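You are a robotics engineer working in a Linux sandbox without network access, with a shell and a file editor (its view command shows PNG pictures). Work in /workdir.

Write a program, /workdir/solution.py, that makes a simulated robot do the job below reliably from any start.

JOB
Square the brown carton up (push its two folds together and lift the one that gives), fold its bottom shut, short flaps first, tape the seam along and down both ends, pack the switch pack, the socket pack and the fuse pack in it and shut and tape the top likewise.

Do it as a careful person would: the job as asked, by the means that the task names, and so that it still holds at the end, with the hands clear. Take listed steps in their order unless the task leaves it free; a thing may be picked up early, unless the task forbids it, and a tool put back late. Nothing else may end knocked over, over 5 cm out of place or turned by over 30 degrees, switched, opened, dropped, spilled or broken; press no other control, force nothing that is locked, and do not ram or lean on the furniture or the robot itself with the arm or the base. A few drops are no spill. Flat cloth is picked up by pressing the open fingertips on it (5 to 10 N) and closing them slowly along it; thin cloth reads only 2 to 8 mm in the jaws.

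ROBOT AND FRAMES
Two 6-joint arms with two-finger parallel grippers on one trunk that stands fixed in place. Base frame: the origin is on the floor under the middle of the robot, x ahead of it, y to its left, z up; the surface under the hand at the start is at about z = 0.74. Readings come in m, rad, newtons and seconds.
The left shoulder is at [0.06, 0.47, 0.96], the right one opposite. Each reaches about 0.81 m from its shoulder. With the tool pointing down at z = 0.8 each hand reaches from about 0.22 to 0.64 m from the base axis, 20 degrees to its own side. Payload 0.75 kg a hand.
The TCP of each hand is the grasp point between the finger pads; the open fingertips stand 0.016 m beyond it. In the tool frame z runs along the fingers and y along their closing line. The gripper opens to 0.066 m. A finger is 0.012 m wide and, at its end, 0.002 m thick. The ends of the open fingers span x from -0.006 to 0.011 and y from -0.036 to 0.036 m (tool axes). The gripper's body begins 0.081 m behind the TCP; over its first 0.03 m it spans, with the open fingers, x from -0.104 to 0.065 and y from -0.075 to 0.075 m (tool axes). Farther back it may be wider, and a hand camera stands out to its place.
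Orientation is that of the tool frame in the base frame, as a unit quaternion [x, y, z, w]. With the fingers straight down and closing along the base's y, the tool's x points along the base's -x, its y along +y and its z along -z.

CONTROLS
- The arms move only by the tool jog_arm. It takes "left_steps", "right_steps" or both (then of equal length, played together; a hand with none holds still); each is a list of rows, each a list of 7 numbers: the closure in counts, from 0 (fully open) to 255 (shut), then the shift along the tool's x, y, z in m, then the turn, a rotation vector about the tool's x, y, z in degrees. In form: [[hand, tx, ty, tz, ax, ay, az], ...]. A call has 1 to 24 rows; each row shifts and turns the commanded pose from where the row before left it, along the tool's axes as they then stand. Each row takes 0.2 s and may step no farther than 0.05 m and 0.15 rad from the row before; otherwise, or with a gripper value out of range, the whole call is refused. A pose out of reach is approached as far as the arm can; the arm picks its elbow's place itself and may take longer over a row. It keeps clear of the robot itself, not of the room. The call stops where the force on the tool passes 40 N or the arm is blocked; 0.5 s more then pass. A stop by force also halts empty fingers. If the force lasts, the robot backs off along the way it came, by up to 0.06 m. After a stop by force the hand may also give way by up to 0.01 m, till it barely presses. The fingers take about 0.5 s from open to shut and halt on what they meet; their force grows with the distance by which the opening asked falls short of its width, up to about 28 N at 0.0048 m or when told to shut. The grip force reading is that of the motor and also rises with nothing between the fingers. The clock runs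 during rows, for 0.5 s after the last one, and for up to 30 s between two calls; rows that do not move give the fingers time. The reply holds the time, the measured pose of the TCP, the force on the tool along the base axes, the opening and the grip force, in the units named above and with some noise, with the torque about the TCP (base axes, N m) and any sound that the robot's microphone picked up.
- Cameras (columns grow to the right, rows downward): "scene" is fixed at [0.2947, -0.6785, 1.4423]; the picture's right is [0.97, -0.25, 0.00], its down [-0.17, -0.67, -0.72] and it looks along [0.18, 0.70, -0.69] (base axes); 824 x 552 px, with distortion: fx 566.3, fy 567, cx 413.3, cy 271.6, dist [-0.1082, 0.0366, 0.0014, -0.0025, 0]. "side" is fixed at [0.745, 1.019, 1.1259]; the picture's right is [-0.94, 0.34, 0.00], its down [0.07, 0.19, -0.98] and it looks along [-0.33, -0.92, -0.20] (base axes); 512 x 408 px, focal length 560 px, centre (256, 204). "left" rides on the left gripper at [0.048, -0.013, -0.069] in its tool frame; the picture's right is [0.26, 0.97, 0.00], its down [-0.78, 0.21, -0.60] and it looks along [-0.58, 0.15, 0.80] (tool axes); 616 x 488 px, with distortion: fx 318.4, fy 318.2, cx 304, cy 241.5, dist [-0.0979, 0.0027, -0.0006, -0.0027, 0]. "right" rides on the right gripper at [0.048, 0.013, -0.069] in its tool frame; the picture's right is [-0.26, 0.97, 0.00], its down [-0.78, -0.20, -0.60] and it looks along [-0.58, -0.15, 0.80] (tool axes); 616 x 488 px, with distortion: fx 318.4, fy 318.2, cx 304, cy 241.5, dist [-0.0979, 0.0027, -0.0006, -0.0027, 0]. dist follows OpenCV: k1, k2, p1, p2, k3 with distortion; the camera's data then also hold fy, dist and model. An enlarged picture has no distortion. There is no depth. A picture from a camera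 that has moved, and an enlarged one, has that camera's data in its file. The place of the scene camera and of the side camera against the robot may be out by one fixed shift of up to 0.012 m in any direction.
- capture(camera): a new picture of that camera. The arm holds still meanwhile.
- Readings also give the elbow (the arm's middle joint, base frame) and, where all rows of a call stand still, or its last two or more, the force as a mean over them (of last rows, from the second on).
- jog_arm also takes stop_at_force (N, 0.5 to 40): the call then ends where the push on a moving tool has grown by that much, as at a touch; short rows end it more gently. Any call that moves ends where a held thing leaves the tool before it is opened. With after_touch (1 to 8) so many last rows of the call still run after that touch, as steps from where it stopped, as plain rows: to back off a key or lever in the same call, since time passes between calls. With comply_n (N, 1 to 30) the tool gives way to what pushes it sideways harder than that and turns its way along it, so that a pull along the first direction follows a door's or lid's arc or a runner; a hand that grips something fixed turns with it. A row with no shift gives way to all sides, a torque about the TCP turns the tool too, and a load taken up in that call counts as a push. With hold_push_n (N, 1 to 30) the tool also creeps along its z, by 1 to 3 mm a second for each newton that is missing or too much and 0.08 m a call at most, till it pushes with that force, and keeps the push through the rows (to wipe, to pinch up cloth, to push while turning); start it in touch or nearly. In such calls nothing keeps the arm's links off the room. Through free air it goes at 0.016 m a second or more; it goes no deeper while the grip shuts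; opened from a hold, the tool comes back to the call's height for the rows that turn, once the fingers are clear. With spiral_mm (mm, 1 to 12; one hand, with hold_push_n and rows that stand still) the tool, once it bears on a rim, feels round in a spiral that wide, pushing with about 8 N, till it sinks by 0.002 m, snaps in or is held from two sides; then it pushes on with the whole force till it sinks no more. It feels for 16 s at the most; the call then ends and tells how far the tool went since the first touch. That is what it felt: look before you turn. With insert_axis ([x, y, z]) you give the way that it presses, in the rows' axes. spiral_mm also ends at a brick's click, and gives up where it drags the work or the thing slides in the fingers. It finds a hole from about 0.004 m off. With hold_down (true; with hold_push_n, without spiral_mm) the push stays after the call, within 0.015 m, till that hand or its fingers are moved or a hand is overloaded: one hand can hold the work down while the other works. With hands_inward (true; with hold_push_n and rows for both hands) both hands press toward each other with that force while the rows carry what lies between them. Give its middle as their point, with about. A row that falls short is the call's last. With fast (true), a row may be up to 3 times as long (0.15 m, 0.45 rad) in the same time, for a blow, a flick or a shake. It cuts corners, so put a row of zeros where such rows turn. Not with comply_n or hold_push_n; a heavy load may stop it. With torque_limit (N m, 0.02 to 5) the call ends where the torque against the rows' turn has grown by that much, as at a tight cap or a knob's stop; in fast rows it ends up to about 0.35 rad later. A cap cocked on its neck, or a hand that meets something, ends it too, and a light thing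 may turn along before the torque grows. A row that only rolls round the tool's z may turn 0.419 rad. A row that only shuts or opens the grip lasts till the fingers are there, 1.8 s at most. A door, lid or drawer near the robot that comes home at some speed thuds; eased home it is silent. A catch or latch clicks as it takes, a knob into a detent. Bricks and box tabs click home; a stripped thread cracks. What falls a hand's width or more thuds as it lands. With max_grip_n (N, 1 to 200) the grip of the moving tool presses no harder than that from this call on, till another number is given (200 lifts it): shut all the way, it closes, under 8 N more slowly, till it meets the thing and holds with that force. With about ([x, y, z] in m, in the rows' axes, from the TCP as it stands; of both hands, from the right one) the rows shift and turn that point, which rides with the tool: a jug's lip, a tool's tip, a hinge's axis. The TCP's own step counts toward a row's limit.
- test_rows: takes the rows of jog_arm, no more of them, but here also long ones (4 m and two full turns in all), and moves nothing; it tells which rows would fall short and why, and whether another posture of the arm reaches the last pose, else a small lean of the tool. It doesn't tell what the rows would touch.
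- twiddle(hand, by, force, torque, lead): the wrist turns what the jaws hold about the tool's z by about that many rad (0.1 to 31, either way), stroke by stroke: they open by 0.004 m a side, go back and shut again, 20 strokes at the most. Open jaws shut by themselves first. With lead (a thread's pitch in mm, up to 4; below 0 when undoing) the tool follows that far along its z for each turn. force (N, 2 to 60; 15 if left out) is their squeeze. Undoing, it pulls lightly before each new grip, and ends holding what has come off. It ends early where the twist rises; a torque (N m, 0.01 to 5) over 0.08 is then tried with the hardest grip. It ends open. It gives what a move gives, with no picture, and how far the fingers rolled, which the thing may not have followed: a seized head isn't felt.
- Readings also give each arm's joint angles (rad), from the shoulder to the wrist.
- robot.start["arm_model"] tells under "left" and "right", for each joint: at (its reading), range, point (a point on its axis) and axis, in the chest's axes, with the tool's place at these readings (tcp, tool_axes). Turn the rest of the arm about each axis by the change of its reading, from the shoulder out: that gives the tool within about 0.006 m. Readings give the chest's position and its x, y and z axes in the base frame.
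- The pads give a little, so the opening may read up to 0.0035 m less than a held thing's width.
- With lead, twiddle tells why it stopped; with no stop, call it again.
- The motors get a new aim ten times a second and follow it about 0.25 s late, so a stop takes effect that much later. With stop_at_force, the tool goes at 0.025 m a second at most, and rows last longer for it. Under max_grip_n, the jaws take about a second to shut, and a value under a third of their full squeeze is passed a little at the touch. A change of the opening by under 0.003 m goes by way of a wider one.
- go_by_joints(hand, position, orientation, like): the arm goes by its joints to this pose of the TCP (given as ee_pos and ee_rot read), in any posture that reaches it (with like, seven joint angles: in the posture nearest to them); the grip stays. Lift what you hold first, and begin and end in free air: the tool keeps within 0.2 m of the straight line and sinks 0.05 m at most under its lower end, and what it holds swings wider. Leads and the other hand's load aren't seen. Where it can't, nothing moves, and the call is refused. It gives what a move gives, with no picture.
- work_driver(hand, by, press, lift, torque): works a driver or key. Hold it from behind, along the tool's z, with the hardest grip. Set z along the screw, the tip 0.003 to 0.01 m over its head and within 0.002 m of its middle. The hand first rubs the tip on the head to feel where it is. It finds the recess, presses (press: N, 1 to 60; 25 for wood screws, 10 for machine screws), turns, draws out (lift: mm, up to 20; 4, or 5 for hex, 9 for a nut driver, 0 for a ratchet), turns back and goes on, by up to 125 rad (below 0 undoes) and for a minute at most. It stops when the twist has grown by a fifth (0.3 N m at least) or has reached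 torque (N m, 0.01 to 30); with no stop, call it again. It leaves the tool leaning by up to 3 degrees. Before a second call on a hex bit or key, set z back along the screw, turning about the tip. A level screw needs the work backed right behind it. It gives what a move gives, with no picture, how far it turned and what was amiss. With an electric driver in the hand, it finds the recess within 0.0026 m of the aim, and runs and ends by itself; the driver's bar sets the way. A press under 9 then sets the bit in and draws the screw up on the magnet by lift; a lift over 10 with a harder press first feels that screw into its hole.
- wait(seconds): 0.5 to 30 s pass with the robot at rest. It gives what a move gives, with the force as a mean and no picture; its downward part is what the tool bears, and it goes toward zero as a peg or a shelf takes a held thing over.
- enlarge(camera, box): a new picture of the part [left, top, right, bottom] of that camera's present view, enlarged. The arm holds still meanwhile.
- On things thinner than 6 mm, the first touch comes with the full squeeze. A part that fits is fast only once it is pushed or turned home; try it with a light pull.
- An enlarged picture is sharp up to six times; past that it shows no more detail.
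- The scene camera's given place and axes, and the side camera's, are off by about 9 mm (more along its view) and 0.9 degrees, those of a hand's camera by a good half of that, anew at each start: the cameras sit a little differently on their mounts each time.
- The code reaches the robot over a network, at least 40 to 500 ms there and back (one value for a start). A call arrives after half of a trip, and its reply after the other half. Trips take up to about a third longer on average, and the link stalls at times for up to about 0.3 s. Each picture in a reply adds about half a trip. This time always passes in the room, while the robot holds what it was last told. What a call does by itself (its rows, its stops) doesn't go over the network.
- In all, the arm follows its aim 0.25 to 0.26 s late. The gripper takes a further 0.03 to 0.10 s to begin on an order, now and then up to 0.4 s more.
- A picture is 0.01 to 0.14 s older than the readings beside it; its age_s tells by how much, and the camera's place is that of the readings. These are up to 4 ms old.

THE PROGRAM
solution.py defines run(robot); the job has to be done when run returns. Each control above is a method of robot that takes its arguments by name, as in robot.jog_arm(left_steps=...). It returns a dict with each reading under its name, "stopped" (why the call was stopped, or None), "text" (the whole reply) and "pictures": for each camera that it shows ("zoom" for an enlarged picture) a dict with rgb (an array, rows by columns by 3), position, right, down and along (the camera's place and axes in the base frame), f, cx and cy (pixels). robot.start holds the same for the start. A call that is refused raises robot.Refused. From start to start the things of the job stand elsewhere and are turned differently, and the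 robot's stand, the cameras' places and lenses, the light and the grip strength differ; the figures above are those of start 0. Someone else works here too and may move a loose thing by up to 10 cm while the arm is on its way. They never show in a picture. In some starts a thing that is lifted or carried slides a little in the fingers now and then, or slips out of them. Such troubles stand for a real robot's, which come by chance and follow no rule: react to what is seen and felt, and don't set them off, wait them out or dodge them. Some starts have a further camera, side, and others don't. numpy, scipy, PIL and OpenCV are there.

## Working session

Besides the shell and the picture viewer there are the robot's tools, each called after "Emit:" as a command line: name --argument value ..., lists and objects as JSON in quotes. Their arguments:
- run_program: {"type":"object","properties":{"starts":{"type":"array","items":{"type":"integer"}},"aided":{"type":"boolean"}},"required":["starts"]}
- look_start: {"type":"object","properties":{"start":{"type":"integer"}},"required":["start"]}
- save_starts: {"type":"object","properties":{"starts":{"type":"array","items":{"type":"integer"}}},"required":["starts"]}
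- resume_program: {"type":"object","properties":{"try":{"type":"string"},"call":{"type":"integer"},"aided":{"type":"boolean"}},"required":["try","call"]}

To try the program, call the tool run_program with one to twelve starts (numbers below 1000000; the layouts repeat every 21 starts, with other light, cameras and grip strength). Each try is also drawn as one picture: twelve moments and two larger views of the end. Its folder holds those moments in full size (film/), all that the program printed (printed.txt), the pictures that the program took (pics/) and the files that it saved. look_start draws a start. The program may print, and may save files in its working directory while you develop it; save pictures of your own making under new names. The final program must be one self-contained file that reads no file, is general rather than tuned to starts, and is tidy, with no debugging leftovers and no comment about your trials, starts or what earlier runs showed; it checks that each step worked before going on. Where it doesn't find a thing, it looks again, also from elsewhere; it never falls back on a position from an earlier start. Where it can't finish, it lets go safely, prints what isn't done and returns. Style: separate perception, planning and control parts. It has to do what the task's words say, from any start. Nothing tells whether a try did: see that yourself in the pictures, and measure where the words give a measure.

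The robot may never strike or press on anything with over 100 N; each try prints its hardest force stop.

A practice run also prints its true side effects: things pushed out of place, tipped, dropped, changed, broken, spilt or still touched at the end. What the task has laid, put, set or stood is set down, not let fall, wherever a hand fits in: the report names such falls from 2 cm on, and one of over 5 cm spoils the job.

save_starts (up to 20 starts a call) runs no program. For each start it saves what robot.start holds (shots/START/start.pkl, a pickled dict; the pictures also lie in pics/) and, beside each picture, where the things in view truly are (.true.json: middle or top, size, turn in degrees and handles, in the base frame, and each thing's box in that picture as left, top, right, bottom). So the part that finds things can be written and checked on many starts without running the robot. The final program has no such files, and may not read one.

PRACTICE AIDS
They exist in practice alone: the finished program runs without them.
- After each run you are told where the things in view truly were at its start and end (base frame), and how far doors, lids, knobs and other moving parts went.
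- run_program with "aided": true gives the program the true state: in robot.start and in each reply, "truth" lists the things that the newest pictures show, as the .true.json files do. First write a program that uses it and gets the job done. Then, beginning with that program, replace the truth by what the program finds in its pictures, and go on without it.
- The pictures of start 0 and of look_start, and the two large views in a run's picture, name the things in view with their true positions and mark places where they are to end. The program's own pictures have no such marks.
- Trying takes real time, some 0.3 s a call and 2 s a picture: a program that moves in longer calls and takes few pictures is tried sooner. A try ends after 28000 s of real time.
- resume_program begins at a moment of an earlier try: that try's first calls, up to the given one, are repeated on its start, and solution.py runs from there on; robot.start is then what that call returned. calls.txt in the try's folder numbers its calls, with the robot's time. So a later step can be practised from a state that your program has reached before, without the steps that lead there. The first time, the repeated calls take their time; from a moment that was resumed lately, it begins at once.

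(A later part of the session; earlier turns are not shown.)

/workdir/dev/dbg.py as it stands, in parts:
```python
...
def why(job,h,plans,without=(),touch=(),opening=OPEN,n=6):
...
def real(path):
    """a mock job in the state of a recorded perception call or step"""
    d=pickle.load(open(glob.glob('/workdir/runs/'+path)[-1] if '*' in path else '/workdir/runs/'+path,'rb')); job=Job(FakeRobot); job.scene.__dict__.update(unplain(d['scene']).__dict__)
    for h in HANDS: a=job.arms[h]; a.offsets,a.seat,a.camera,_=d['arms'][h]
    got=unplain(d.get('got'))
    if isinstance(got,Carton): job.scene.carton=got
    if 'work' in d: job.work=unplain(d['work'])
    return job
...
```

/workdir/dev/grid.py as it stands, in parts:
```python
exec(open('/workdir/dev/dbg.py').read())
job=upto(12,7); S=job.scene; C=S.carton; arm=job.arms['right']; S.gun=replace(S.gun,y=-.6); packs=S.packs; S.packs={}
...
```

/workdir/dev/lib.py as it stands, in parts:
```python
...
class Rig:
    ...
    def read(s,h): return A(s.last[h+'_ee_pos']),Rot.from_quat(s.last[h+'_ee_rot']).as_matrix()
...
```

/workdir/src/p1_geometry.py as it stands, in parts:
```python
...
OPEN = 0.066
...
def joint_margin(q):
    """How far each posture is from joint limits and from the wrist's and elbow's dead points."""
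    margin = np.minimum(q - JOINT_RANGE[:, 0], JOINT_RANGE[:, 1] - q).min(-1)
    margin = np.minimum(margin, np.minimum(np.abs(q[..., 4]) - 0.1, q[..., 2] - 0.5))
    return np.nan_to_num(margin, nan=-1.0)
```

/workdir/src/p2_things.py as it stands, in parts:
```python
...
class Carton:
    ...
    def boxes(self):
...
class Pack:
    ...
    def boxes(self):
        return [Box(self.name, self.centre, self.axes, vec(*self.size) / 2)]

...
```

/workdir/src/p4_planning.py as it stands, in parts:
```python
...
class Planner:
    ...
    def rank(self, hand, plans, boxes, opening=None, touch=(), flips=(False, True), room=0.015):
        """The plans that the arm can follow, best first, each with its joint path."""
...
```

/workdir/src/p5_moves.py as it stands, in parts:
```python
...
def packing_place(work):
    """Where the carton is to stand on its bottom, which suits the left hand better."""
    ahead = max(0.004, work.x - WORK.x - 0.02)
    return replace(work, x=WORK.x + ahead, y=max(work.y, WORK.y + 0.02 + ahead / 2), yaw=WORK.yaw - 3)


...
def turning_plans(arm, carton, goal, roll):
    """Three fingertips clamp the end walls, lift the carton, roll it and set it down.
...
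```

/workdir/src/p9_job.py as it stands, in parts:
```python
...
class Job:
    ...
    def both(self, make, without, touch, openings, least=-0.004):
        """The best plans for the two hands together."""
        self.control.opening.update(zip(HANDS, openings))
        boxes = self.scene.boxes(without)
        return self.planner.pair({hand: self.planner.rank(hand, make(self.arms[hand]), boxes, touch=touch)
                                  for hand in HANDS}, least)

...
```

```bash
cd /workdir && cat src/p9_job.py
```

```text
# ======================================================================================
# The job
# ======================================================================================

CLAMPING, PRESSING, DRAGGING, HOLDING = 6, 6, 9, 12    # newtons
BRUSHING = 0.02                                  # a hand may push an open flap aside by this much at the most
CREASING = 8                                     # seconds that a crease is held for it to set


def stage(plans, index, shift=0):
    """The poses of one stage for each hand."""
    return {hand: [(point + shift, tool) for point, tool in plan.stages[index]] for hand, plan in plans.items()}


class Job:
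    """The steps of the job. Each looks before it acts, checks its result and tries again if need be."""

    def __init__(self, robot):
        self.scene, self.control = Scene(), Control(robot)
        self.arms, self.planner = self.control.arms, Planner(self.control, self.scene)
        self.mover = Mover(self.control, self.planner)
        self.eyes = Eyes(self.control, self.mover, self.scene)
        self.work = WORK
        self.way_off = None                      # by which the left hand leaves the carton, while it holds it
        self.set_down = None                     # lays down what a hand holds, if one does

    def steps(self):
        return [("look the table over", self.eyes.survey),
                ("square the carton up", self.square),
                ("stand the carton bottom up", lambda: self.turn_over(-90)),
                ("fold the bottom shut", self.fold_bottom),
                ("tape the bottom", self.tape),
                ("stand the carton on its bottom", lambda: self.turn_over(180)),
                ("open the top flaps wide", self.splay),
                *[(f"pack the {name}", lambda name=name: self.pack(name)) for name in PACK_SIZES],
                ("fold the top shut", self.fold_top),
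                ("tape the top", self.tape)]

    # ---------------------------------------------------------------- shared parts

    def best(self, hand, plans, without=(), touch=(), opening=OPEN, least=-0.004):
        """The best of the plans that leave room, or None."""
        ranked = self.planner.rank(hand, plans, self.scene.boxes(without), opening, touch)
        return next((plan for plan in ranked if plan.room > least), None)

    def both(self, make, without, touch, openings, least=-0.004):
        """The best plans for the two hands together."""
        self.control.opening.update(zip(HANDS, openings))
        boxes = self.scene.boxes(without)
        return self.planner.pair({hand: self.planner.rank(hand, make(self.arms[hand]), boxes, touch=touch)
                                  for hand in HANDS}, least)

    def beside(self, hand, plans, sweep):
        """The plan for holding the carton that best keeps clear of the other arm's postures."""
        def merit(plan):
            apart = min(self.planner.clearance(hand, plan.path, [], touch=("table",), partner=q).min() for q in sweep)
            return plan.score + 3 * min(apart / 0.03, 1)

        plans = self.planner.rank(hand, plans, self.scene.boxes(("carton upper",)), touch=("carton", *PACK_SIZES))
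        if not plans:
            raise Failure(f"the {hand} hand cannot hold the carton")
        return max(plans, key=merit)

    def begin(self, plans):
        self.mover.reach_both({hand: plan.path[0] for hand, plan in plans.items()})

    def begin_alone(self, hand, plan, allowed=None):
        """Bring a hand to the start of its plan, with the other one out of the plan's way."""
        partner = self.control.aim[other(hand)]
        if self.planner.clearance(hand, plan.path, [], touch=("table",), partner=partner).min() < 0.02:
            self.mover.park(other(hand))
        self.mover.reach(hand, plan.path[0], allowed)

    # ---------------------------------------------------------------- making room

    def slide(self, plans):
        """Press on a thing from the hands' places above it, slide it and lift off."""
        follow, down = self.mover.follow, -DRAGGING / len(plans) ** 0.5 * Z
        ways = {hand: plan.stages[2][0][0] - plan.stages[1][0][0] for hand, plan in plans.items()}
        follow(stage(plans, 1, 0.006 * Z), 0.015)
        follow(stage(plans, 1), 0.003, 2, push=dict.fromkeys(plans, down))
        follow(stage(plans, 2), 0.008, 1, push={hand: down - 0.35 * down[2] * way / max(np.linalg.norm(way), 0.02)
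                                                for hand, way in ways.items()})
        follow(stage(plans, 2), push=dict.fromkeys(plans, down / 3))
        follow(stage(plans, 3), 0.008)

    def slides(self, pack, zone):
        """Ways to slide a pack to a better place, the best first: the hand, its plan and the pack there."""
        places, badness = pack_places(self.scene, pack, zone, self.work, self.arms["left"].shoulder)
        moves = places - places[0]
        cost = badness + 0.1 * np.linalg.norm(moves[:, :2], axis=1) + np.abs(moves[:, 2]) / 9000
        cost[~moves.any(1) | (badness > max(0.7 * badness[0], badness[0] - 0.015))] = np.inf
        reached = np.array([stretch(places, self.arms[hand].shoulder) < 0.03 for hand in HANDS])
        cost = np.where(reached & reached[:, :1], cost, np.inf)
        for _ in range(40):
            side, index = np.unravel_index(cost.argmin(), cost.shape)
            if np.isinf(cost[side, index]):
                return
            plans = sliding_plans(places[0], places[index], pack.size[2] * Z, pack.size)
            plan = self.best(HANDS[side], plans, touch=(pack.name,), least=0.002)
            if plan is not None:
                yield HANDS[side], plan, Pack(pack.name, *places[index], pack.size)
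            cost[side, (np.abs(places - places[index]) < (0.035, 0.035, 40)).all(1)] = np.inf

    def slide_pack(self, name, zone, suits=lambda pack: True):
        """Slide a pack to a better place, one that suits if there is any. Returns whether it could."""
        chosen = None
        for option in itertools.islice(self.slides(self.scene.packs[name], zone), 6):
            if suits(option[2]):
                chosen = option
                break
            chosen = chosen or option
        if chosen:
            hand, plan, goal = chosen
            self.control.opening[hand] = plan.label
            self.begin_alone(hand, plan)
            self.slide({hand: plan})
            self.eyes.find_pack(goal, hand)
        return bool(chosen)

    def clear(self, zone, gather=False):
        """Slide the packs out of a zone and, if asked, into the left hand's reach."""
        slides = dict.fromkeys(self.scene.packs, 3)
        while True:
            far = {name: stretch(pack.centre, self.arms["left"].shoulder) for name, pack in self.scene.packs.items()}
            relay = [RELAY] if gather and max(far.values()) > 0.03 else []
            zones = {name: zone + (relay if far[name] < 0 else []) for name in sorted(far, key=far.get, reverse=True)}
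            astray = [name for name in zones if pack_gap(self.scene.packs[name], zones[name]) < 0 or gather and far[name] > 0]
            moved = next((name for name in astray if slides[name] and self.slide_pack(name, zones[name])), None)
            if moved is None:
                return
            slides[moved] -= 1

    def make_room(self):
        """Slide the packs and the flat carton till the hands have room at both folds."""
        for attempt in range(4):
            flat = self.scene.carton
            goal = squaring_place(self.scene, self.arms["left"].shoulder) if attempt < 3 else flat
            halfway = replace(flat, x=(flat.x + goal.x) / 2, y=(flat.y + goal.y) / 2, yaw=(flat.yaw + goal.yaw) / 2)
            self.clear(squaring_zone(goal) + [halfway.ground()] + work_zone(self.work), gather=True)
            if is_near(flat, goal, 0.005, 1):
                return
            plans = self.both(lambda arm: shoving_plans(arm, flat, goal), (), ("carton", "table"), (0.03, 0.03))
            self.begin(plans)
            self.slide(plans)
            self.eyes.find_carton(goal, [flat])

    # ---------------------------------------------------------------- squaring and turning

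    def square(self):
        self.work = work_place(self.scene)
        for force, wider in ((24, 0.001), (26, 0.003), (28, 0.005), (28, -0.001), (30, 0.002), (30, 0.007), (30, -0.003)):
            if self.scene.carton.corner < 10:
                self.make_room()
            before = self.scene.carton
            force = min(force, strongest_squeeze(vec(before.x, before.y, before.yaw), self.arms["left"].shoulder))
            opened = self.push_folds(force if before.corner < 10 else 6, wider)
            likely = [before, with_corner(before, 55)]
            carton = self.eyes.find_carton(with_corner(before, 92, SQUARING_SLIDE * (before.corner < 10)) if opened else before,
                                           likely)
            if abs(carton.corner - 90) < 9:
                return
        raise Failure("the carton does not stay square")

    def push_folds(self, force, wider):
        """Open the carton past square and hold it there. Returns whether it gave."""
        control, mover, carton = self.control, self.mover, self.scene.carton
        plans = self.both(lambda arm: squaring_plans(arm, carton), ("carton",), ("table",),
                          (SQUARING_OPENINGS["left"], SQUARING_OPENINGS["right"] + wider), -0.014)
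        left_down = {"left": -4 * Z}
        down = {**left_down, "right": -4 * Z * (carton.corner < 10)}
        above, beside, touching, seated = ({hand: [plan.stages[index][k]] for hand, plan in plans.items()}
                                           for index, k in ((1, 0), (1, 1), (2, 0), (2, 1)))

        def span(pose=control.pose):
            return np.linalg.norm(pose("left")[0] - pose("right")[0])

        self.begin(plans)
        mover.follow(above, 0.015)
        mover.follow(beside, 0.003, 1, push=left_down)
        stopped = (mover.follow(touching, 0.002, push=left_down, squeeze=3)
                   or mover.follow(seated, hold=2, push=down, squeeze=4) or span() < span(control.aimed) - 0.008
                   or mover.follow(seated, hold=3, push=down, squeeze=force))
        flat = span()
        stopped = (stopped or mover.follow({"right": plans["right"].stages[3]}, 0.003, squeeze=force)
                   or mover.follow(stage(plans, 4), 0.005, push=left_down, squeeze=min(force, 10)))
        if stopped or carton.corner < 10 and flat - span() < 0.005:
            mover.follow(above, 0.005)
            mover.follow(stage(plans, 0), 0.015)
            return False
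        if not mover.follow(stage(plans, 5), 0.005, squeeze=4):
            mover.follow(stage(plans, 6), 0.006)
        mover.shift("left", 0.1 * Z - 0.04 * carton.axes[:, 0])
        for _ in range(8):
            if (control.pose("right")[0][2] < OVER_SQUARE or control.shortfall("right")[2] < -0.013
                    or mover.shift("right", -0.006 * Z, 0.003)):
                break
        control.wait(CREASING)
        mover.shift("right", 0.13 * Z + 0.06 * carton.axes[:, 0], 0.01)
        return True

    def turn_over(self, roll):
        """Roll the carton about its length between both hands and set it down at the work place."""
        self.clear(work_zone(self.work))
        carton = self.scene.carton
        if roll == 180:
            self.work = packing_place(self.work)
            goal = replace(self.work, upper=carton.lower, lower=carton.upper)
        else:
            goal = replace(self.work, upper=carton.upper, lower=carton.lower, corner=carton.corner)
        self.carry(carton, goal, {roll, -roll} if roll == 180 else {roll})
        self.eyes.find_carton(goal)
        self.set_straight()

    def set_straight(self, suits=lambda carton: True):
        """Bring the standing carton back to the work place if it has got off it, or if its place does not suit."""
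        for _ in range(2):
            carton = self.scene.carton
            goal = replace(self.work, upper=carton.upper, lower=carton.lower)
            if is_near(carton, goal, 0.025, 8) and abs(carton.corner - 90) < 10 and suits(carton):
                return
            self.carry(carton, goal, {0})
            self.eyes.find_carton(goal, [carton])

    def carry(self, carton, goal, rolls):
        options = []
        for roll in rolls:
            try:
                options.append(self.both(lambda arm: turning_plans(arm, carton, goal, roll), ("carton",), (),
                                         (0, OPEN), -0.008))
            except Failure:
                continue
        if not options:
            raise Failure("the hands cannot turn the carton over")
        plans, follow = max(options, key=lambda both: sum(plan.score for plan in both.values())), self.mover.follow
        self.begin(plans)
        follow(stage(plans, 1))
        follow(stage(plans, 2), 0.004)
        follow(stage(plans, 2), hold=4, squeeze=CLAMPING)
        follow(stage(plans, 3), 0.02, squeeze=CLAMPING)
        follow(stage(plans, 4), 0.006, squeeze=CLAMPING)
        self.scene.carton = goal
        follow(stage(plans, 5), 0.005)
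        follow(stage(plans, 6))

    # ---------------------------------------------------------------- flaps

    def push_flaps(self, plans):
        """Swing the flaps from the hands' places above them. Returns the plans that got through."""
        self.mover.follow(stage(plans, 1), 0.012)
        if self.mover.insist(stage(plans, 2)):
            return plans
        self.mover.follow({hand: plan.stages[1] + plan.stages[0] for hand, plan in plans.items()}, 0.015)
        return {}

    def push_together(self, plans):
        self.begin(plans)
        return self.push_flaps(plans)

    def push_in_turn(self, plans):
        """The right hand holds its short flap down till the far long flap lies on it, and then folds the near one."""
        follow, carton = self.mover.follow, self.scene.carton
        hold = self.beside("right", pressing_plans(self.arms["right"], carton), plans["left"].path)
        self.begin({"left": plans["left"], "right": hold})
        follow({"right": hold.stages[1] + hold.stages[2]}, 0.008)
        follow({"right": hold.stages[3]}, push={"right": -PRESSING * Z})
        through = self.push_flaps({"left": plans["left"]})
        follow({"right": hold.stages[4]}, 0.012)
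        if through:
            self.mover.shift("left", 0 * Z, hold=3, push={"left": -PRESSING * Z})
            self.scene.carton = replace(carton, upper=(90, 90, carton.upper[2], 90))
            if self.mover.try_reach("right", plans["right"].path[0]):
                self.control.settle("right")
                through |= self.push_flaps({"right": plans["right"]})
        return through

    def swing(self, long, goal, rest, hold=CREASING, in_turn=False):
        """Swing the short or the long flaps to an angle and see where they come to rest."""
        carton, sides = self.scene.carton, (2, 3) if long else (0, 1)
        plans = self.both(lambda arm: flap_plans(arm, carton, long, goal), [f"carton upper flap {k}" for k in sides],
                          ("carton", *PACK_SIZES), (0, 0), -0.012)
        through = self.push_in_turn(plans) if in_turn else self.push_together(plans)
        if through:
            self.control.wait(hold)
            self.mover.follow(stage(through, 3), 0.015)
        upper = [rest if k in sides else max(angle, 86) if long and goal > 0 else angle
                 for k, angle in enumerate(carton.upper)]
        return self.eyes.find_carton(replace(carton, upper=tuple(upper)), [carton]).upper

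    def fold_bottom(self):
        for _ in range(4):
            flaps = self.swing(False, 158, 88)
            if min(flaps[:2]) > 76 and min(self.swing(True, 94, 53, 5)[2:]) > 40:
                return
        raise Failure("the bottom flaps do not stay folded")

    def splay(self):
        for long, goal, rest, enough in ((False, -105, -60, -45), (True, -34, -18, -11)):
            for _ in range(2):
                if max(self.swing(long, goal, rest, 6)[2 * long:2 * long + 2]) < enough:
                    break

    def fold_top(self):
        """The packs keep the short flaps from being creased, so they are held till a long one lies on them."""
        for _ in range(4):
            if min(self.scene.carton.upper[:2]) < 45:
                self.swing(False, 104, 60)
            if self.scene.carton.upper[3] < 20:
                self.tuck()
            if self.scene.carton.upper[3] >= 8 and min(self.swing(True, 94, 53, 5, in_turn=True)[2:]) > 35:
                return
        raise Failure("the top flaps do not stay folded")

    def tuck(self):
        carton, follow = self.scene.carton, self.mover.follow
        plans = self.both(lambda arm: tucking_plans(arm, carton), [f"carton upper flap {k}" for k in (0, 1, 3)],
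                          ("carton", *PACK_SIZES), (0, OPEN), -0.015)
        self.begin(plans)
        follow(stage(plans, 1), 0.012)
        follow(stage(plans, 2), 0.006)
        for pose, (_, opening) in zip(plans["right"].stages[3], TUCKING):
            self.control.opening["right"] = opening
            follow({"right": [pose]}, 0.005, push={"right": -PRESSING * Z})
        self.control.wait(CREASING)
        self.control.opening["right"] = OPEN
        follow(stage(plans, 4), 0.012)
        self.eyes.find_carton(replace(carton, upper=(84, 82, carton.upper[2], 24)), [carton])

    # ---------------------------------------------------------------- packing

    def packing_plans(self, pack, brushing=0.008):
        """The best grip for which the left hand can both pick the pack up and put it in, with its plan.

        The hand may brush the open flaps aside by as much as is given.
        """
        best, slots = None, pack_slots(self.scene, pack)
        for grip, cost in pack_grips(pack):
            pick = self.best("left", picking_plans(pack, grip), (pack.name,), ("table",), least=0)
            place = pick and self.placing(pack, slots, grip, brushing)
            if place and (best is None or pick.score + place.score - cost > best[0]):
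                best = pick.score + place.score - cost, grip, pick
        return best and best[1:]

    def placing(self, pack, slots, grip, brushing=BRUSHING):
        plans = [placing_plan(self.scene.carton, slot, grip) for slot in slots]
        return self.best("left", plans, (pack.name,), (*PACK_SIZES, "table", "carton lower"), pack.size[1], -brushing)

    def pack(self, name):
        for attempt in range(8):
            pack = self.eyes.find_pack(self.scene.packs[name], nearer_hand(self.arms, self.scene.packs[name].centre))
            if is_inside(self.scene.carton, pack):
                return
            found = self.packing_plans(pack) or attempt and self.packing_plans(pack, BRUSHING)
            if not found:
                self.slide_pack(name, [], self.packing_plans)
                continue
            try:
                self.put_in(pack, *found)
            except Slip:
                self.release("left")
        raise Failure(f"the {name} is not in the carton")

    def take_up(self, hand, plan, width, force):
        """Shut the hand on a thing. Returns whether it has it; if not, the hand has gone up again."""
        self.control.grip(hand, 0, max_grip_n=force)
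        if abs(self.control.width(hand) - width) < 0.005:
            return True
        self.control.grip(hand, OPEN)
        self.mover.follow({hand: plan.stages[0]})
        return False

    def release(self, hand, opening=OPEN):
        self.arms[hand].held, self.arms[hand].load, self.set_down = np.zeros((0, 4)), (0.0, np.zeros(3)), None
        self.control.grip(hand, opening)

    def lay_back(self, hand, plan, index, allowed=None):
        """Put what the hand holds back where the plan's stage of that index took it."""
        if not self.mover.try_reach(hand, plan.path[-1], allowed):
            self.begin_alone(hand, plan, allowed)
        self.control.settle(hand)
        (point, tool), = plan.stages[index]
        self.mover.follow({hand: [(point + 0.025 * Z, tool)]}, 0.015)
        self.mover.follow({hand: [(point, tool)]}, 0.005)
        self.release(hand)
        self.mover.follow({hand: plan.stages[0]}, 0.015)

    def put_in(self, pack, grip, pick):
        control, mover, scene, eyes = self.control, self.mover, self.scene, self.eyes
        control.opening["left"] = OPEN
        self.begin_alone("left", pick)
        mover.follow({"left": pick.stages[1]}, 0.008)
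        if not self.take_up("left", pick, pack.size[1], 200):
            return
        self.arms["left"].held, self.set_down = grip.spheres(pack.spheres()), lambda: self.lay_back("left", pick, 1)
        del scene.packs[pack.name]
        try:
            mover.follow({"left": pick.stages[2]}, 0.01)
            control.check_hold("left", pack.size[1])
            place = self.placing(pack, pack_slots(scene, pack), grip)
            self.begin_alone("left", place)
            control.check_hold("left", pack.size[1])
            views = eyes.look(["right"], scene.carton.at(0, 0, 0.1), 0.33, 35)
            body = [Box(pack.name, np.zeros(3), np.eye(3), np.array(pack.size) / 2)]
            grip = eyes.find_held("left", grip, body, pack.name, [*views, eyes.take("left")]) or grip
            eyes.find_carton(scene.carton, hands=["right"], views=views)
            slot = min(pack_slots(scene, pack), key=lambda own: abs(wrap(own.yaw - place.label.yaw)))
            place, pack = placing_plan(scene.carton, slot, grip), slot
            mover.follow({"left": place.stages[0] + place.stages[1]}, 0.008)
            mover.follow({"left": place.stages[2]}, 0.004)
        finally:
            scene.packs[pack.name] = pack
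        self.release("left", pack.size[1] + 0.007)
        mover.follow({"left": place.stages[3]}, 0.012)

    # ---------------------------------------------------------------- taping

    def tape(self):
        """Run strips till one is whole, and leave the gun where it was taken from."""
        self.set_straight(lambda carton: self.taping(replace(carton, yaw=carton.yaw - 2)))
        home, rips, taped, tracks = None, 0, False, list(TRACKS)
        for _ in range(10):
            gun = self.eyes.find_gun()
            if (taped or not tracks) and is_near(gun, home, 0.03, 18):
                break
            plan = self.grasp_gun()
            home = home or self.scene.gun
            try:
                self.lift_gun(plan, home)
                if tracks and not taped:
                    rips += self.lay_tape(tracks[0])
                    taped, tracks = rips >= END_RIPS - 1, tracks[1:]
                self.set_down()
            except Slip:
                self.release("right")
                self.scene.gun = home
        carton = self.eyes.find_carton(self.scene.carton, [replace(self.scene.carton, upper=(87, 87, 52, 52))])
        if not taped or min(carton.upper[2:]) < 70:
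            raise Failure("the tape does not run over the whole seam")
        self.scene.carton = replace(carton, upper=SHUT_FLAPS)

    def taping(self, carton):
        return self.best("right", [taping_plan(carton, GUN_GRIP)], ("carton", "gun", *PACK_SIZES), ("table",),
                         HANDLE_WIDTH, -0.02)

    def gun_level(self, path):
        """Whether the gun never hangs with its upper side down on the path, which it would slip from."""
        return (self.arms["right"].pose(path)[1] @ GUN_SLANT.T)[:, 2, 2].min() > -0.25

    def grasp_gun(self):
        for _ in range(4):
            plan = self.best("right", gun_plans(self.scene.gun), ("gun handle",), ("table",), least=-0.012)
            if plan is None:
                break
            self.control.opening["right"] = OPEN
            self.begin_alone("right", plan)
            self.mover.follow({"right": plan.stages[1]})
            self.mover.follow({"right": plan.stages[2]}, 0.008)
            if self.take_up("right", plan, HANDLE_WIDTH, 200):
                return plan
            self.eyes.find_gun()
        raise Failure("the tape gun cannot be picked up")

    def lift_gun(self, plan, home):
        def put_back():
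            self.lay_back("right", back, 2, self.gun_level)
            self.scene.gun = home

        arm = self.arms["right"]
        back = self.best("right", gun_plans(home), ("gun",), ("table",), least=-0.012) or plan
        arm.held, arm.load = GUN_GRIP.spheres(GUN_SPHERES), (GUN_MASS, GUN_GRIP.in_tool(GUN_BALANCE))
        self.scene.gun, self.set_down = None, put_back
        self.mover.follow({"right": plan.stages[3]}, 0.012)
        self.control.check_hold("right", HANDLE_WIDTH)

    def hold_carton(self, astride, gun_plan):
        """The left hand presses on the shut flaps, clear of the gun's way."""
        self.control.opening["left"] = OPEN if astride else 0
        sweep = self.planner.along({"right": [pose for poses in gun_plan.stages for pose in poses]}, 0.02)["right"]
        plan = self.beside("left", holding_plans(self.arms["left"], self.scene.carton, astride), sweep)
        push = HOLDING * (0.25 * astride * self.scene.carton.axes[:, 0] - Z)
        self.mover.reach("left", plan.path[0])
        self.mover.follow({"left": plan.stages[1]}, 0.012)
        self.mover.follow({"left": plan.stages[1]}, hold=3, push={"left": push})
        self.way_off = plan.stages[2]

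    def let_go_of_carton(self):
        if self.way_off:
            self.mover.follow({"left": self.way_off}, 0.01)
            self.mover.park("left")
        self.way_off = None

    def lay_tape(self, track):
        """Bring the gun to the seam, see how it sits and run a strip. Returns what `run_strip` does."""
        scene, eyes, views = self.scene, self.eyes, []
        plan = self.taping(scene.carton)
        if plan is None:
            raise Failure("the gun cannot reach the seam")
        self.begin_alone("right", plan, self.gun_level)
        self.control.check_hold("right", HANDLE_WIDTH)
        for slope, bearing in ((25, 178), (45, 210)):
            views += eyes.look(["left"], scene.carton.at(0.12, 0, SHUT + 0.07), 0.36, slope,
                               side=heading(scene.carton.yaw + bearing))
        grip = eyes.find_held("right", GUN_GRIP, GUN_PARTS, "gun", views) or GUN_GRIP
        roller = Roller(self.mover, eyes.find_carton(scene.carton, hands=["left"], views=views), grip, *track)
        self.hold_carton(True, taping_plan(scene.carton, grip, ("up", "held")))
        try:
            return self.run_strip(roller)
        except Snag:
            roller.lift_off()
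            return 0
        finally:
            self.let_go_of_carton()

    def run_strip(self, roller):
        """Up one end, along the seam and down the other end. Returns how often the unbroken tape ripped on that one."""
        roller.roll(TAPING["beside"], step=0.015)
        roller.ascend(TAPING["up"])
        top = roller.climb(TAPING["over"]) + roller.roll(TAPING["on"] + TAPING["held"], Z)
        if top.count("rip") < 2:
            raise Snag("the tape does not take")
        self.scene.carton = replace(self.scene.carton, upper=SHUT_FLAPS)
        self.let_go_of_carton()
        top += roller.roll(TAPING["along"], Z) + roller.roll(TAPING["last"])
        self.hold_carton(False, taping_plan(roller.carton, roller.grip, ("round", "down", "cut")))
        top += roller.roll(TAPING["round"])
        last = roller.descend(TAPING["down"])
        roller.roll(TAPING["cut"], step=0.006)
        return 0 if "snap" in top else unbroken(last)

    # ---------------------------------------------------------------- ending

    def withdraw(self):
        """Lay down what is held and take both hands clear."""
        try:
            if self.set_down is not None:
                self.set_down()
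        finally:
            for hand in HANDS:
                self.mover.park(hand)


def run(robot):
    job = Job(robot)
    steps = job.steps()
    try:
        while steps:
            steps[0][1]()
            steps.pop(0)
    except (Failure, robot.Refused) as trouble:
        print(f"Stopped: {trouble}. Not done: {'; '.join(name for name, _ in steps)}.")
    try:
        job.withdraw()
    except (Failure, robot.Refused) as trouble:
        print(f"The hands could not be cleared: {trouble}.")
```

```bash
cd /workdir && cat src/p4_planning.py && cat src/p3_control.py
```

```text
# ======================================================================================
# Planning: paths
# ======================================================================================

@dataclass
class Plan:
    """One way to do a move with one hand: its stages are lists of fingertip poses."""
    stages: list
    cost: float = 0.0
    label: object = None
    path: np.ndarray = None
    room: float = -1.0
    score: float = -99.0


class Planner:
    """Finds joint paths that keep the arms within their range and clear of the scene."""

    def __init__(self, control, scene):
        self.control, self.scene, self.arms = control, scene, control.arms
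        self.random = np.random.default_rng(0)

    def clearance(self, hand, q, boxes, opening=None, touch=(), partner=None):
        """Least distance of each posture from the table, the boxes and the other arm.

        Fingers and load may touch what `touch` names; `partner` is the other arm's posture.
        """
        arm = self.arms[hand]
        centres, radii = arm.spheres(np.nan_to_num(q), self.control.opening[hand] if opening is None else opening)
        fingers = np.arange(len(radii)) < FINGERS
        may_touch, first = fingers.copy(), FINGERS + len(BODY_SPHERES)
        may_touch[first:first + len(arm.held)] = True
        gaps = centres[..., 2] - TABLE - radii + ("table" in touch) * may_touch
        for box in boxes:
            leave = box.name.startswith(tuple(touch)) * may_touch - (box is PLATFORM) * SELF_GUARD * fingers
            gaps = np.minimum(gaps, box.distance(centres) - radii + leave)
        from_base = np.linalg.norm(centres - (arm.shoulder - 0.05 * Z), axis=-1) - 0.085 - radii
        gaps[..., :-4] = np.minimum(gaps, from_base)[..., :-4]
        if partner is not None:
            others, other_radii = self.arms[other(hand)].spheres(partner, self.control.opening[other(hand)])
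            apart = np.linalg.norm(centres[..., :, None, :] - others[..., None, :, :], axis=-1) - other_radii
            gaps = np.minimum(gaps, apart.min(-1) - radii)
        return gaps.min(-1)

    def rank(self, hand, plans, boxes, opening=None, touch=(), flips=(False, True), room=0.015):
        """The plans that the arm can follow, best first, each with its joint path."""
        arm, out = self.arms[hand], []
        for plan in plans:
            points, tools = interpolate([pose for stage in plan.stages for pose in stage])
            for flipped in flips:
                path = arm.joints(points, tools, flipped)
                margin = min(joint_margin(path).min(), 0.6 - np.abs(np.diff(path, axis=0)).max(initial=0))
                if not margin > 0.015:
                    continue
                gap = self.clearance(hand, path, boxes, opening, touch).min()
                travel = np.abs(path[0] - self.control.aim[hand]).sum()
                score = min(margin / 0.2, 1) + 2 * min(gap / room, 1) - plan.cost - 0.02 * travel
                out.append(replace(plan, path=path, room=gap, score=score))
        return sorted(out, key=lambda plan: -plan.score)

    def pair(self, ranked, least=-0.004):
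        """The best plans for both hands, of equally many stages, that keep the hands apart."""
        options = sorted(itertools.product(ranked["left"][:8], ranked["right"][:8]),
                         key=lambda both: -both[0].score - both[1].score)
        best = None
        for left, right in options:
            if min(left.room, right.room) < least:
                continue
            joints = {}
            for hand, plan in zip(HANDS, (left, right)):
                poses = [pose for stage in plan.stages for pose in stage]
                joints[hand] = self.arms[hand].joints(*map(np.array, zip(*poses)), plan.path[0, 4] < 0)
            apart = self.clearance("left", joints["left"], [], touch=("table",), partner=joints["right"]).min()
            score = left.score + right.score + 2 * min(apart / 0.015, 1)
            if apart > least and (best is None or score > best[0]):
                best = score, {"left": left, "right": right}
        if best is None:
            raise Failure("the hands cannot both reach their places")
        return best[1]

    def along(self, ways, step):
        """Joint paths that take each hand straight through its poses, all in step."""
        ways = {hand: [self.control.aimed(hand), *poses] for hand, poses in ways.items()}
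        paths = {hand: [] for hand in ways}
        for k in range(len(next(iter(ways.values()))) - 1):
            count = max(len(interpolate(way[k:k + 2], step, 0.11)[0]) - 1 for way in ways.values())
            share = np.arange(1, count + 1)[:, None] / count
            for hand, way in ways.items():
                (p0, r0), (p1, r1) = way[k:k + 2]
                paths[hand] += list(self.arms[hand].joints(
                    p0 + (p1 - p0) * share, r0 @ from_rotvec(to_rotvec(r0.T @ r1) * share),
                    self.control.aim[hand][4] < 0))
        for hand, path in paths.items():
            last = self.control.aim[hand]
            for k, q in enumerate(path):             # hold still at a pose that cannot be taken
                usable = np.abs(q - last).max() < 1.0 and np.all(np.abs(q - np.clip(q, *JOINT_RANGE.T)) < 0.1)
                path[k] = last = np.clip(q, *JOINT_RANGE.T) if usable else last
        return paths

    def joint_line(self, hand, postures):
        """Rows along straight joint moves. The wrist bends through straight with all else still."""
        corners = [postures[0]]
        for a, b in zip(postures, postures[1:]):
            if a[4] * b[4] < 0:
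                middle = a + (b - a) * a[4] / (a[4] - b[4])
                corners += [np.r_[middle[:4], math.copysign(0.26, end[4]), middle[5]] for end in (a, b)]
            corners.append(b)
        path = []
        for a, b in zip(corners, corners[1:]):
            points, tools = self.arms[hand].pose(a + (b - a) * np.linspace(0, 1, 9)[:, None])
            twists = np.arccos(np.clip(((tools[1:] * tools[:-1]).sum((1, 2)) - 1) / 2, -1, 1))
            count = math.ceil(max(8 * np.linalg.norm(np.diff(points, axis=0), axis=1).max() / 0.038,
                                  8 * twists.max() / 0.12, np.abs(b - a).max() / 0.15, 1))
            path += list(a + (b - a) * np.arange(1, count + 1)[:, None] / count)

    def transit(self, hand, goal, allowed=None):
        """A path through free air to the posture, or None. `allowed` may rule out postures."""
        arm, start = self.arms[hand], self.control.aim[hand]
        boxes, partner = self.scene.boxes(), self.control.aim[other(hand)]
        ends = self.clearance(hand, np.array([start, goal]), boxes, partner=partner)

        def lifted(q, height):
            """The posture higher up. A wrist that is nearly straight stays as it is, so as not to spin."""
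            point, tool = arm.pose(q)
            high = arm.joints(point + height * Z, arm.within_reach(point + height * Z, tool), q[4] < 0)
            return high if abs(q[4]) > 0.55 else np.r_[high[:3], q[3:]]

        def routes():
            for up, down in sorted(itertools.product((0, 0.06, 0.13, 0.2), repeat=2), key=sum):
                yield [lifted(q, height) for q, height in ((start, up), (goal, down)) if height]
            for attempt in range(400):
                spread = (0.1 + attempt / 600) * vec(1, 0.7, 0.7, 1.5, 1.2, 1.5)
                vias = [start + (goal - start) * share + spread * self.random.normal(vec(0, -1, 0, 0, 0, 0))
                        for share in ((0.5,), (0.2, 0.8))[attempt % 2]]
                if attempt % 3 == 0:
                    up, down = self.random.uniform(0.03, 0.15, 2)
                    vias = [lifted(start, up), *vias, lifted(goal, down)]
                yield vias

        best = None
        for vias in routes():
            if any(not joint_margin(q) > 0.05 for q in vias):
                continue
            path = self.joint_line(hand, [start, *vias, goal])
            if allowed is not None and not allowed(path):
                continue
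            points = arm.pose(path)[0]
            needed = np.minimum.reduce([np.full(len(path), 0.03)] + [
                gap - 0.004 + 0.15 * np.linalg.norm(points - arm.pose(q)[0], axis=1)
                for gap, q in zip(ends, (start, goal))])
            gaps = self.clearance(hand, path, boxes, partner=partner)
            spare = (gaps - needed).min()
            if spare >= 0:
                return path
            if np.all(gaps > np.minimum(needed - 0.012, 0.008)) and (best is None or spare > best[0]):
                best = spare, path
        return None if best is None else best[1]

    def viewpoints(self, hand, target, distance, slope, used, side):
        """Postures from which a hand's camera sees the target over the fingers, best first.

        The view should look down by about `slope`, differ from those from the places `used`
        and come from the level direction `side`, if there is one.
        """
        arm, partner = self.arms[hand], self.control.aim[other(hand)]
        bearing, down, roll, flipped = (own.ravel() for own in np.meshgrid(
            np.arange(0, 360, 15), np.arange(25, 86, 10), np.arange(0, 360, 30), (False, True)))
        sight = axis_turns(2, np.radians(bearing)) @ axis_turns(1, np.radians(90 + down))
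        tools = sight @ axis_turns(2, np.radians(roll)) @ turn(X, -15) @ arm.camera[1].T
        eyes = target - distance * sight[..., 2]
        q = arm.joints(eyes + tools @ (TIP - arm.camera[0]), tools, flipped)
        able = joint_margin(q) > 0.1
        q, eyes, down = q[able], eyes[able], down[able]
        gap = self.clearance(hand, q, self.scene.boxes(), OPEN, partner=partner)
        score = (np.minimum(joint_margin(q) / 0.3, 1) + 2 * np.minimum(gap / 0.05, 1) - np.abs(down - slope) / 25
                 - 0.2 * np.abs(q - self.control.aim[hand]).sum(1))
        if side is not None:
            score -= 4 * np.linalg.norm(unit((eyes - target)[:, :2]) - side[:2], axis=1)
        for place in used:
            score -= 3 * np.clip((unit(eyes - target) @ unit(place - target) - 0.6) / 0.4, 0, 1)
        centres, radii = self.arms[other(hand)].spheres(partner)
        for share in (0.35, 0.6, 0.85):
            apart = np.linalg.norm((target + share * (eyes - target))[:, None] - centres, axis=-1) - radii
            score -= np.clip(1 - apart.min(1) / 0.08, 0, 2)
        if target[2] < TABLE + 0.06 and not self.scene.carton.lying:
            score -= 4 * np.any([box.grown(0.006).hides(eyes, target) for box in self.scene.carton.boxes()], axis=0)
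        return [q[k] for k in np.argsort(-score) if gap[k] > 0.025]


class Mover:
    """Carries out planned moves."""

    def __init__(self, control, planner):
        self.control, self.planner, self.arms = control, planner, control.arms

    def follow(self, ways, step=0.02, hold=0, **options):
        """Move the hands straight through their poses. Returns why they stopped, or None."""
        return self.control.play(self.planner.along(ways, step), hold, **options)

    def insist(self, ways, limit=0.025):
        """Follow the poses one by one, leading each hand by what the load holds it back.

        Returns whether the hands got through.
        """
        lead = {hand: np.zeros(3) for hand in ways}
        for poses in zip(*ways.values()):
            goals = dict(zip(ways, poses))
            if self.follow({hand: [(point + lead[hand], tool)] for hand, (point, tool) in goals.items()}, 0.01):
                return False
            for hand, (point, _) in goals.items():
                if np.linalg.norm(point - self.control.pose(hand)[0]) > 0.035:
                    return False
                behind = self.control.shortfall(hand)
                lead[hand] = 0.8 * behind * min(1, limit / max(np.linalg.norm(behind), 1e-6))
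        return True

    def shift(self, hand, by, step=0.02, **options):
        point, tool = self.control.aimed(hand)
        return self.follow({hand: [(point + by, tool)]}, step, **options)

    def try_reach(self, hand, goal, allowed=None, hold=0):
        """Bring a hand to a posture through free air. Returns whether it got there."""
        for _ in range(3):
            path = self.planner.transit(hand, goal, allowed)
            if path is None:
                break
            stopped = self.control.play({hand: path}, hold)
            if stopped and "left the tool" in stopped:
                if len(self.arms[hand].held):
                    raise Slip(f"the {hand} hand lost what it held")
            elif stopped:
                self.shift(hand, 0.03 * Z)
            elif np.abs(self.control.measured(hand) - goal).max() < 0.15:
                return True
            else:
                self.control.take_over(hand)
                self.control.adrift.add(hand)
        return False

    def reach(self, hand, goal, allowed=None):
        """Put a hand exactly into a posture, parking the other one if it is in the way."""
        if not self.try_reach(hand, goal, allowed):
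            if not len(self.arms[other(hand)].held):
                self.park(other(hand))
            if not self.try_reach(hand, goal, allowed):
                raise Failure(f"the {hand} hand finds no free way")
        self.control.settle(hand)

    def reach_both(self, goals):
        """Bring both hands to their postures, first the one whose goal the other does not block."""
        def blocked(hand):
            return self.planner.clearance(hand, goals[hand], [], touch=("table",),
                                          partner=self.control.aim[other(hand)]) < 0.03
        order = sorted(HANDS, key=blocked)
        if blocked(order[0]):
            self.park(order[1])
        for hand in order:
            self.reach(hand, goals[hand])
        if np.abs(self.control.aim[order[0]] - goals[order[0]]).max() > 0.05:
            self.reach(order[0], goals[order[0]])

    def park(self, hand):
        """Take a hand up to its own side, away from the table."""
        now = self.control.aim[hand]
        goal = vec(0.25, -0.35, 1.75, np.clip(now[3], -0.6, 0.6), math.copysign(0.8, now[4]), now[5])
        path = self.planner.transit(hand, goal)
        if path is not None:
            self.control.play({hand: path})


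# ======================================================================================
# Control
# ======================================================================================

FRICTION_LAG = vec(0.0045, 0.011, 0.009, 0.003, 0.003, 0.005)    # rad that each joint trails its aim
SOFTNESS = np.array([[0, 0.0026, 0.003, 0.014, 0.014, 0],        # rad that it gives for each N m of gravity
                     [0.0115, 0.0055, 0.004, 0.02, 0.011, 0.02]])    # and of a push
ROWS_PER_CALL = 24


class Control:
    """Plays joint paths as jog rows, with friction, gravity and the wanted push fed forward."""

    def __init__(self, robot):
        self.robot = robot
        self.arms = {hand: Arm(hand) for hand in HANDS}
        self.reading = robot.start
        self.sounds = []
        self.aim, self.command, self.trend, self.push = {}, {}, {}, {}
        self.opening = {hand: OPEN for hand in HANDS}
        self.adrift = set(HANDS)                 # hands whose commanded pose is not known exactly
        for hand in HANDS:
            self.take_over(hand)

    def note(self, reply):
        if "left_ee_pos" in reply:
            self.reading = reply
        for line in reply.get("text", "").splitlines():
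            if "heard:" in line:
                self.sounds += [sound.strip() for sound in line.split("heard:")[1].split(",")]
        return reply

    def measured(self, hand):
        """Joint angles now; they are worked out from the tool's pose, which is read more finely."""
        read = np.delete(self.reading[hand + "_joint angles"], 2)
        tool = Rotation.from_quat(self.reading[hand + "_ee_rot"]).as_matrix()
        fine = self.arms[hand].read_joints(np.array(self.reading[hand + "_ee_pos"]), tool, read[4] < 0)
        return fine if np.abs(fine - read).max() < 0.015 else read

    def take_over(self, hand):
        """Go on from where the hand is."""
        self.aim[hand] = self.measured(hand)
        self.command[hand] = self.arms[hand].read_pose(self.aim[hand])
        self.trend[hand], self.push[hand] = np.zeros(6), np.zeros(3)

    def pose(self, hand):
        return self.arms[hand].pose(self.measured(hand))

    def aimed(self, hand):
        return self.arms[hand].pose(self.aim[hand])

    def shortfall(self, hand):
        """From the fingertips to where they are told to be."""
        return self.aimed(hand)[0] - self.pose(hand)[0]

    def width(self, hand):
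        return self.reading[hand + "_grip_width"]

    def check_hold(self, hand, width):
        if abs(self.width(hand) - width) > 0.008:
            raise Slip(f"the {hand} hand lost what it held")

    def feed_forward(self, hand, q, trend, push):
        arm = self.arms[hand]
        ahead = q + FRICTION_LAG * trend - (SOFTNESS * arm.torques(q, push)).sum(0)
        return arm.read_pose(np.clip(ahead, JOINT_RANGE[:, 0] + 0.002, JOINT_RANGE[:, 1] - 0.002))

    def rows(self, hand, path, pushes):
        """Jog rows for a joint path, each with the state that it leaves. A new push sets in over the first rows."""
        closure = round(255 * (1 - self.opening[hand] / OPEN))
        last, trend, (point, tool) = self.aim[hand], self.trend[hand], self.command[hand]
        out = []
        for k, q in enumerate(path):
            trend = np.clip(trend + (q - last) / 0.0007, -1, 1)
            last, force = q, pushes[k] + (self.push[hand] - pushes[0]) * max(0, 1 - (k + 1) / min(len(path), 4))
            goal, goal_tool = self.feed_forward(hand, q, trend, force)
            shift, twist = tool.T @ (goal - point), to_rotvec(tool.T @ goal_tool)
            shift *= min(1, 0.049 / max(np.linalg.norm(shift), 1e-9))
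            twist *= min(1, 0.149 / max(np.linalg.norm(twist), 1e-9))
            point, tool = point + tool @ shift, tool @ from_rotvec(twist)
            out.append(([closure, *shift.tolist(), *np.degrees(twist).tolist()], (q, trend, force, (point, tool))))
        return out

    def play(self, paths, hold=0, push=None, squeeze=0, **options):
        """Play the hands' joint paths together. Returns why the move was stopped, or None.

        The fingertips push with the forces in `push`, and toward each other with `squeeze`.
        """
        count = max(len(path) for path in paths.values()) + hold
        paths = {hand: np.array([*path, *[path[-1]] * (count - len(path))]) for hand, path in paths.items()}
        pushes = {hand: np.zeros((count, 3)) + (push or {}).get(hand, 0) for hand in paths}
        if squeeze:
            tips = {hand: self.arms[hand].pose(paths.get(hand, self.aim[hand]))[0] for hand in HANDS}
            pushes = {hand: own + squeeze * unit(tips[other(hand)] - tips[hand]) for hand, own in pushes.items()}
        rows = {hand: self.rows(hand, path, pushes[hand]) for hand, path in paths.items()}
        for first in range(0, count, ROWS_PER_CALL):
            parts = {hand: own[first:first + ROWS_PER_CALL] for hand, own in rows.items()}
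            steps = {hand + "_steps": [row for row, _ in part] for hand, part in parts.items()}
            stopped = self.note(self.robot.jog_arm(**steps, **options))["stopped"]
            for hand, part in parts.items():
                self.aim[hand], self.trend[hand], self.push[hand], self.command[hand] = part[-1][1]
            if stopped or any(np.linalg.norm(self.shortfall(hand)) > 0.085 for hand in parts):
                for hand in HANDS:
                    self.take_over(hand)
                self.adrift = set(HANDS)
                return stopped or "an arm fell short"
        return None

    def settle(self, hand, tolerance=0.004):
        """In free air: put the hand on its aim by its joints if it has come to rest off it."""
        q = self.aim[hand]
        askew = np.linalg.norm(to_rotvec(self.pose(hand)[1].T @ self.aimed(hand)[1]))
        if hand not in self.adrift and np.linalg.norm(self.shortfall(hand)) < tolerance and askew < 0.025:
            return
        trend = np.clip((q - self.measured(hand)) / 0.003, -1, 1)
        point, tool = self.feed_forward(hand, q, trend, np.zeros(3))
        try:
            self.note(self.robot.go_by_joints(hand=hand, position=point.tolist(), like=np.insert(q, 2, 0).tolist(),
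                                              orientation=Rotation.from_matrix(tool).as_quat().tolist()))
        except self.robot.Refused:
            self.take_over(hand)
            return
        self.command[hand], self.trend[hand] = (point, tool), trend
        self.adrift.discard(hand)

    def grip(self, hand, opening, **options):
        self.opening[hand] = opening
        return self.play({hand: [self.aim[hand]]}, **options)

    def wait(self, seconds):
        self.note(self.robot.wait(seconds=seconds))

    def capture(self, hand):
        return self.note(self.robot.capture(camera=hand))["pictures"][hand]
```

```bash
cd /workdir && cat > /tmp/t.py <<'E'
exec(open('/workdir/dev/dbg.py').read())
job=real('079_start23/state5.pkl')
c=job.scene.carton; print(c); print(job.work); print(job.scene.gun); print(job.scene.packs)
w=packing_place(job.work); goal=replace(w,upper=c.lower,lower=c.upper); print(goal)
for roll in (180,-180):
  for h,o in (('left',0),('right',OPEN)):
    pl=turning_plans(job.arms[h],c,goal,roll)
    r=job.planner.rank(h,pl,job.scene.boxes(('carton',)),o)
    print(roll,h,len(pl),len(r),[round(p.room,3) for p in r[:8]])
    why(job,h,pl,('carton',),(),o,4)
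E
OMP_NUM_THREADS=1 python3 /tmp/t.py
```

```text
Carton(x=np.float64(0.43371199533585725), y=np.float64(-0.07318333183823902), yaw=np.float64(-34.2851101574671), lying=False, corner=89.16530756454036, upper=(90.0, 90.0, 90.0, 90.0), lower=(0.0, 0.0, 0.0, 0.0))
Carton(x=np.float64(0.43955231271119843), y=-0.09, yaw=-40.0, lying=False, corner=90, upper=(0.0, 0.0, 0.0, 0.0), lower=(0.0, 0.0, 0.0, 0.0))
Gun(x=np.float64(0.577764305545262), y=np.float64(-0.4694002628419441), yaw=np.float64(8.64889661920234))
{'switch pack': Pack(name='switch pack', x=np.float64(0.4684580078968476), y=np.float64(0.16340780967277246), yaw=np.float64(28.215440179980433), size=(0.115, 0.056, 0.034), foot=0.74), 'socket pack': Pack(name='socket pack', x=np.float64(0.6446454561809216), y=np.float64(0.155066077257605), yaw=np.float64(147.24976831174772), size=(0.115, 0.056, 0.038), foot=0.74), 'fuse pack': Pack(name='fuse pack', x=np.float64(0.549744597977455), y=np.float64(0.09005738120048208), yaw=np.float64(128.84249693238075), size=(0.085, 0.05, 0.034), foot=0.74)}
Carton(x=np.float64(0.4195523127111984), y=np.float64(-0.05022384364440078), yaw=-43, lying=False, corner=90, upper=(0.0, 0.0, 0.0, 0.0), lower=(90.0, 90.0, 90.0, 90.0))
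180 left 24 6 [np.float64(0.04), np.float64(0.029), np.float64(0.018), np.float64(0.018), np.float64(0.011), np.float64(0.011)]
left m 0.19 (5, True, np.int64(0), 43) [ 1.194  0.129  2.075  1.223 -0.322 -0.449] gap 0.040 platform 34
left m 0.10 (2, True, np.int64(23), 43) [ 0.855  0.114  2.164 -0.409 -0.226 -0.063] gap 0.011 platform 34
left m 0.07 (14, True, np.int64(24), 44) [ 0.855  0.114  2.164 -0.409 -0.226 -0.063] gap 0.011 platform 35
left m 0.04 (8, True, np.int64(24), 43) [ 0.927  0.147  2.168  0.148 -0.217 -0.536] gap 0.018 platform 34
180 right 240 0 []
right m -0.06 (209, True, np.int64(52), 71) [ 0.257  0.621  1.63  -1.697 -1.385 -3.119] gap 0.026 table 61
right m -0.07 (34, False, np.int64(52), 71) [ 0.258  0.608  1.645  1.446  1.415 -3.121] gap 0.026 table 61
right m -0.08 (187, True, np.int64(11), 73) [ 0.333  1.165  0.418 -2.262 -1.775  0.841] gap 0.039 table 63
right m -0.08 (197, True, np.int64(11), 73) [ 0.333  1.165  0.418 -2.262 -1.775  0.841] gap 0.038 table 63
-180 left 24 6 [np.float64(0.04), np.float64(0.029), np.float64(0.018), np.float64(0.018), np.float64(0.011), np.float64(0.011)]
left m 0.19 (5, True, np.int64(0), 43) [ 1.194  0.129  2.075  1.223 -0.322 -0.449] gap 0.040 platform 34
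left m 0.10 (2, True, np.int64(23), 43) [ 0.855  0.114  2.164 -0.409 -0.226 -0.063] gap 0.011 platform 34
left m 0.07 (14, True, np.int64(24), 44) [ 0.855  0.114  2.164 -0.409 -0.226 -0.063] gap 0.011 platform 35
left m 0.04 (8, True, np.int64(24), 43) [ 0.927  0.147  2.168  0.148 -0.217 -0.536] gap 0.018 platform 34
-180 right 240 0 []
right m -0.08 (187, False, np.int64(11), 73) [ 0.333  1.165  0.418  0.88   1.807 -2.3  ] gap 0.039 table 63
right m -0.08 (197, False, np.int64(11), 73) [ 0.333  1.165  0.418  0.88   1.807 -2.3  ] gap 0.038 table 63
right m -0.08 (207, False, np.int64(11), 73) [ 0.333  1.165  0.418  0.88   1.807 -2.3  ] gap 0.024 table 63
right m -0.18 (32, True, np.int64(11), 73) [ 0.33   1.216  0.325 -2.254 -1.803 -2.268] gap 0.037 table 63
```

```bash
cd /workdir && cat > /tmp/t.py <<'E'
exec(open('/workdir/dev/dbg.py').read())
import time
job=real('079_start23/state5.pkl')
c0=job.scene.carton; job.scene.packs={}
def feas(c,goal,rolls):
    best=-1
    for roll in rolls:
        try:
            p=job.both(lambda arm: turning_plans(arm, c, goal, roll), ("carton",), (), (0, OPEN), -0.008)
            best=max(best,min(joint_margin(q.path).min() for q in p.values()))
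        except Failure: pass
    return best
wx=float(sys.argv[1])
for wy,wyaw in ((-.09,-40),(-.05,-34)):
  work=replace(job.work,x=wx,y=wy,yaw=wyaw); goal=replace(packing_place(work),upper=c0.lower,lower=c0.upper)
  print('work',wx,wy,wyaw)
  for dx in (-.015,0,.015):
    print(dx,' | '.join(' '.join('%5.2f'%feas(replace(c0,x=wx+dx,y=wy+dy,yaw=wyaw+dyaw),goal,(180,-180)) for dyaw in (-7,0,7)) for dy in (-.015,0,.02)),flush=True)
E
(OMP_NUM_THREADS=1 python3 /tmp/t.py .44 > /tmp/a.txt 2>&1 & OMP_NUM_THREADS=1 python3 /tmp/t.py .38 > /tmp/b.txt 2>&1; wait); cat /tmp/a.txt /tmp/b.txt
```

```text
work 0.44 -0.09 -40
-0.015  0.11  0.12  0.11 |  0.11  0.12  0.09 |  0.11  0.12 -1.00
0  0.11  0.09 -1.00 |  0.11  0.09 -1.00 |  0.11  0.09 -1.00
0.015  0.11  0.06 -1.00 |  0.10  0.10 -1.00 |  0.09  0.03 -1.00
work 0.44 -0.05 -34
-0.015  0.10  0.02 -1.00 |  0.16 -1.00 -1.00 |  0.17 -1.00 -1.00
0  0.14 -1.00 -1.00 |  0.11 -1.00 -1.00 |  0.10 -1.00 -1.00
0.015  0.09 -1.00 -1.00 | -1.00 -1.00 -1.00 | -1.00 -1.00 -1.00
work 0.38 -0.09 -40
-0.015  0.10  0.25  0.24 |  0.10  0.25  0.26 |  0.10  0.24  0.26
0  0.08  0.22  0.24 |  0.08  0.21  0.25 |  0.09  0.21  0.25
0.015  0.06  0.18  0.23 |  0.06  0.18  0.21 |  0.07  0.18  0.21
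work 0.38 -0.05 -34
-0.015  0.22  0.24  0.21 |  0.21  0.24  0.20 |  0.20  0.24  0.15
0  0.19  0.24  0.16 |  0.18  0.23  0.11 |  0.17  0.20 -1.00
0.015  0.15  0.21 -1.00 |  0.15  0.21 -1.00 |  0.14  0.18 -1.00
```

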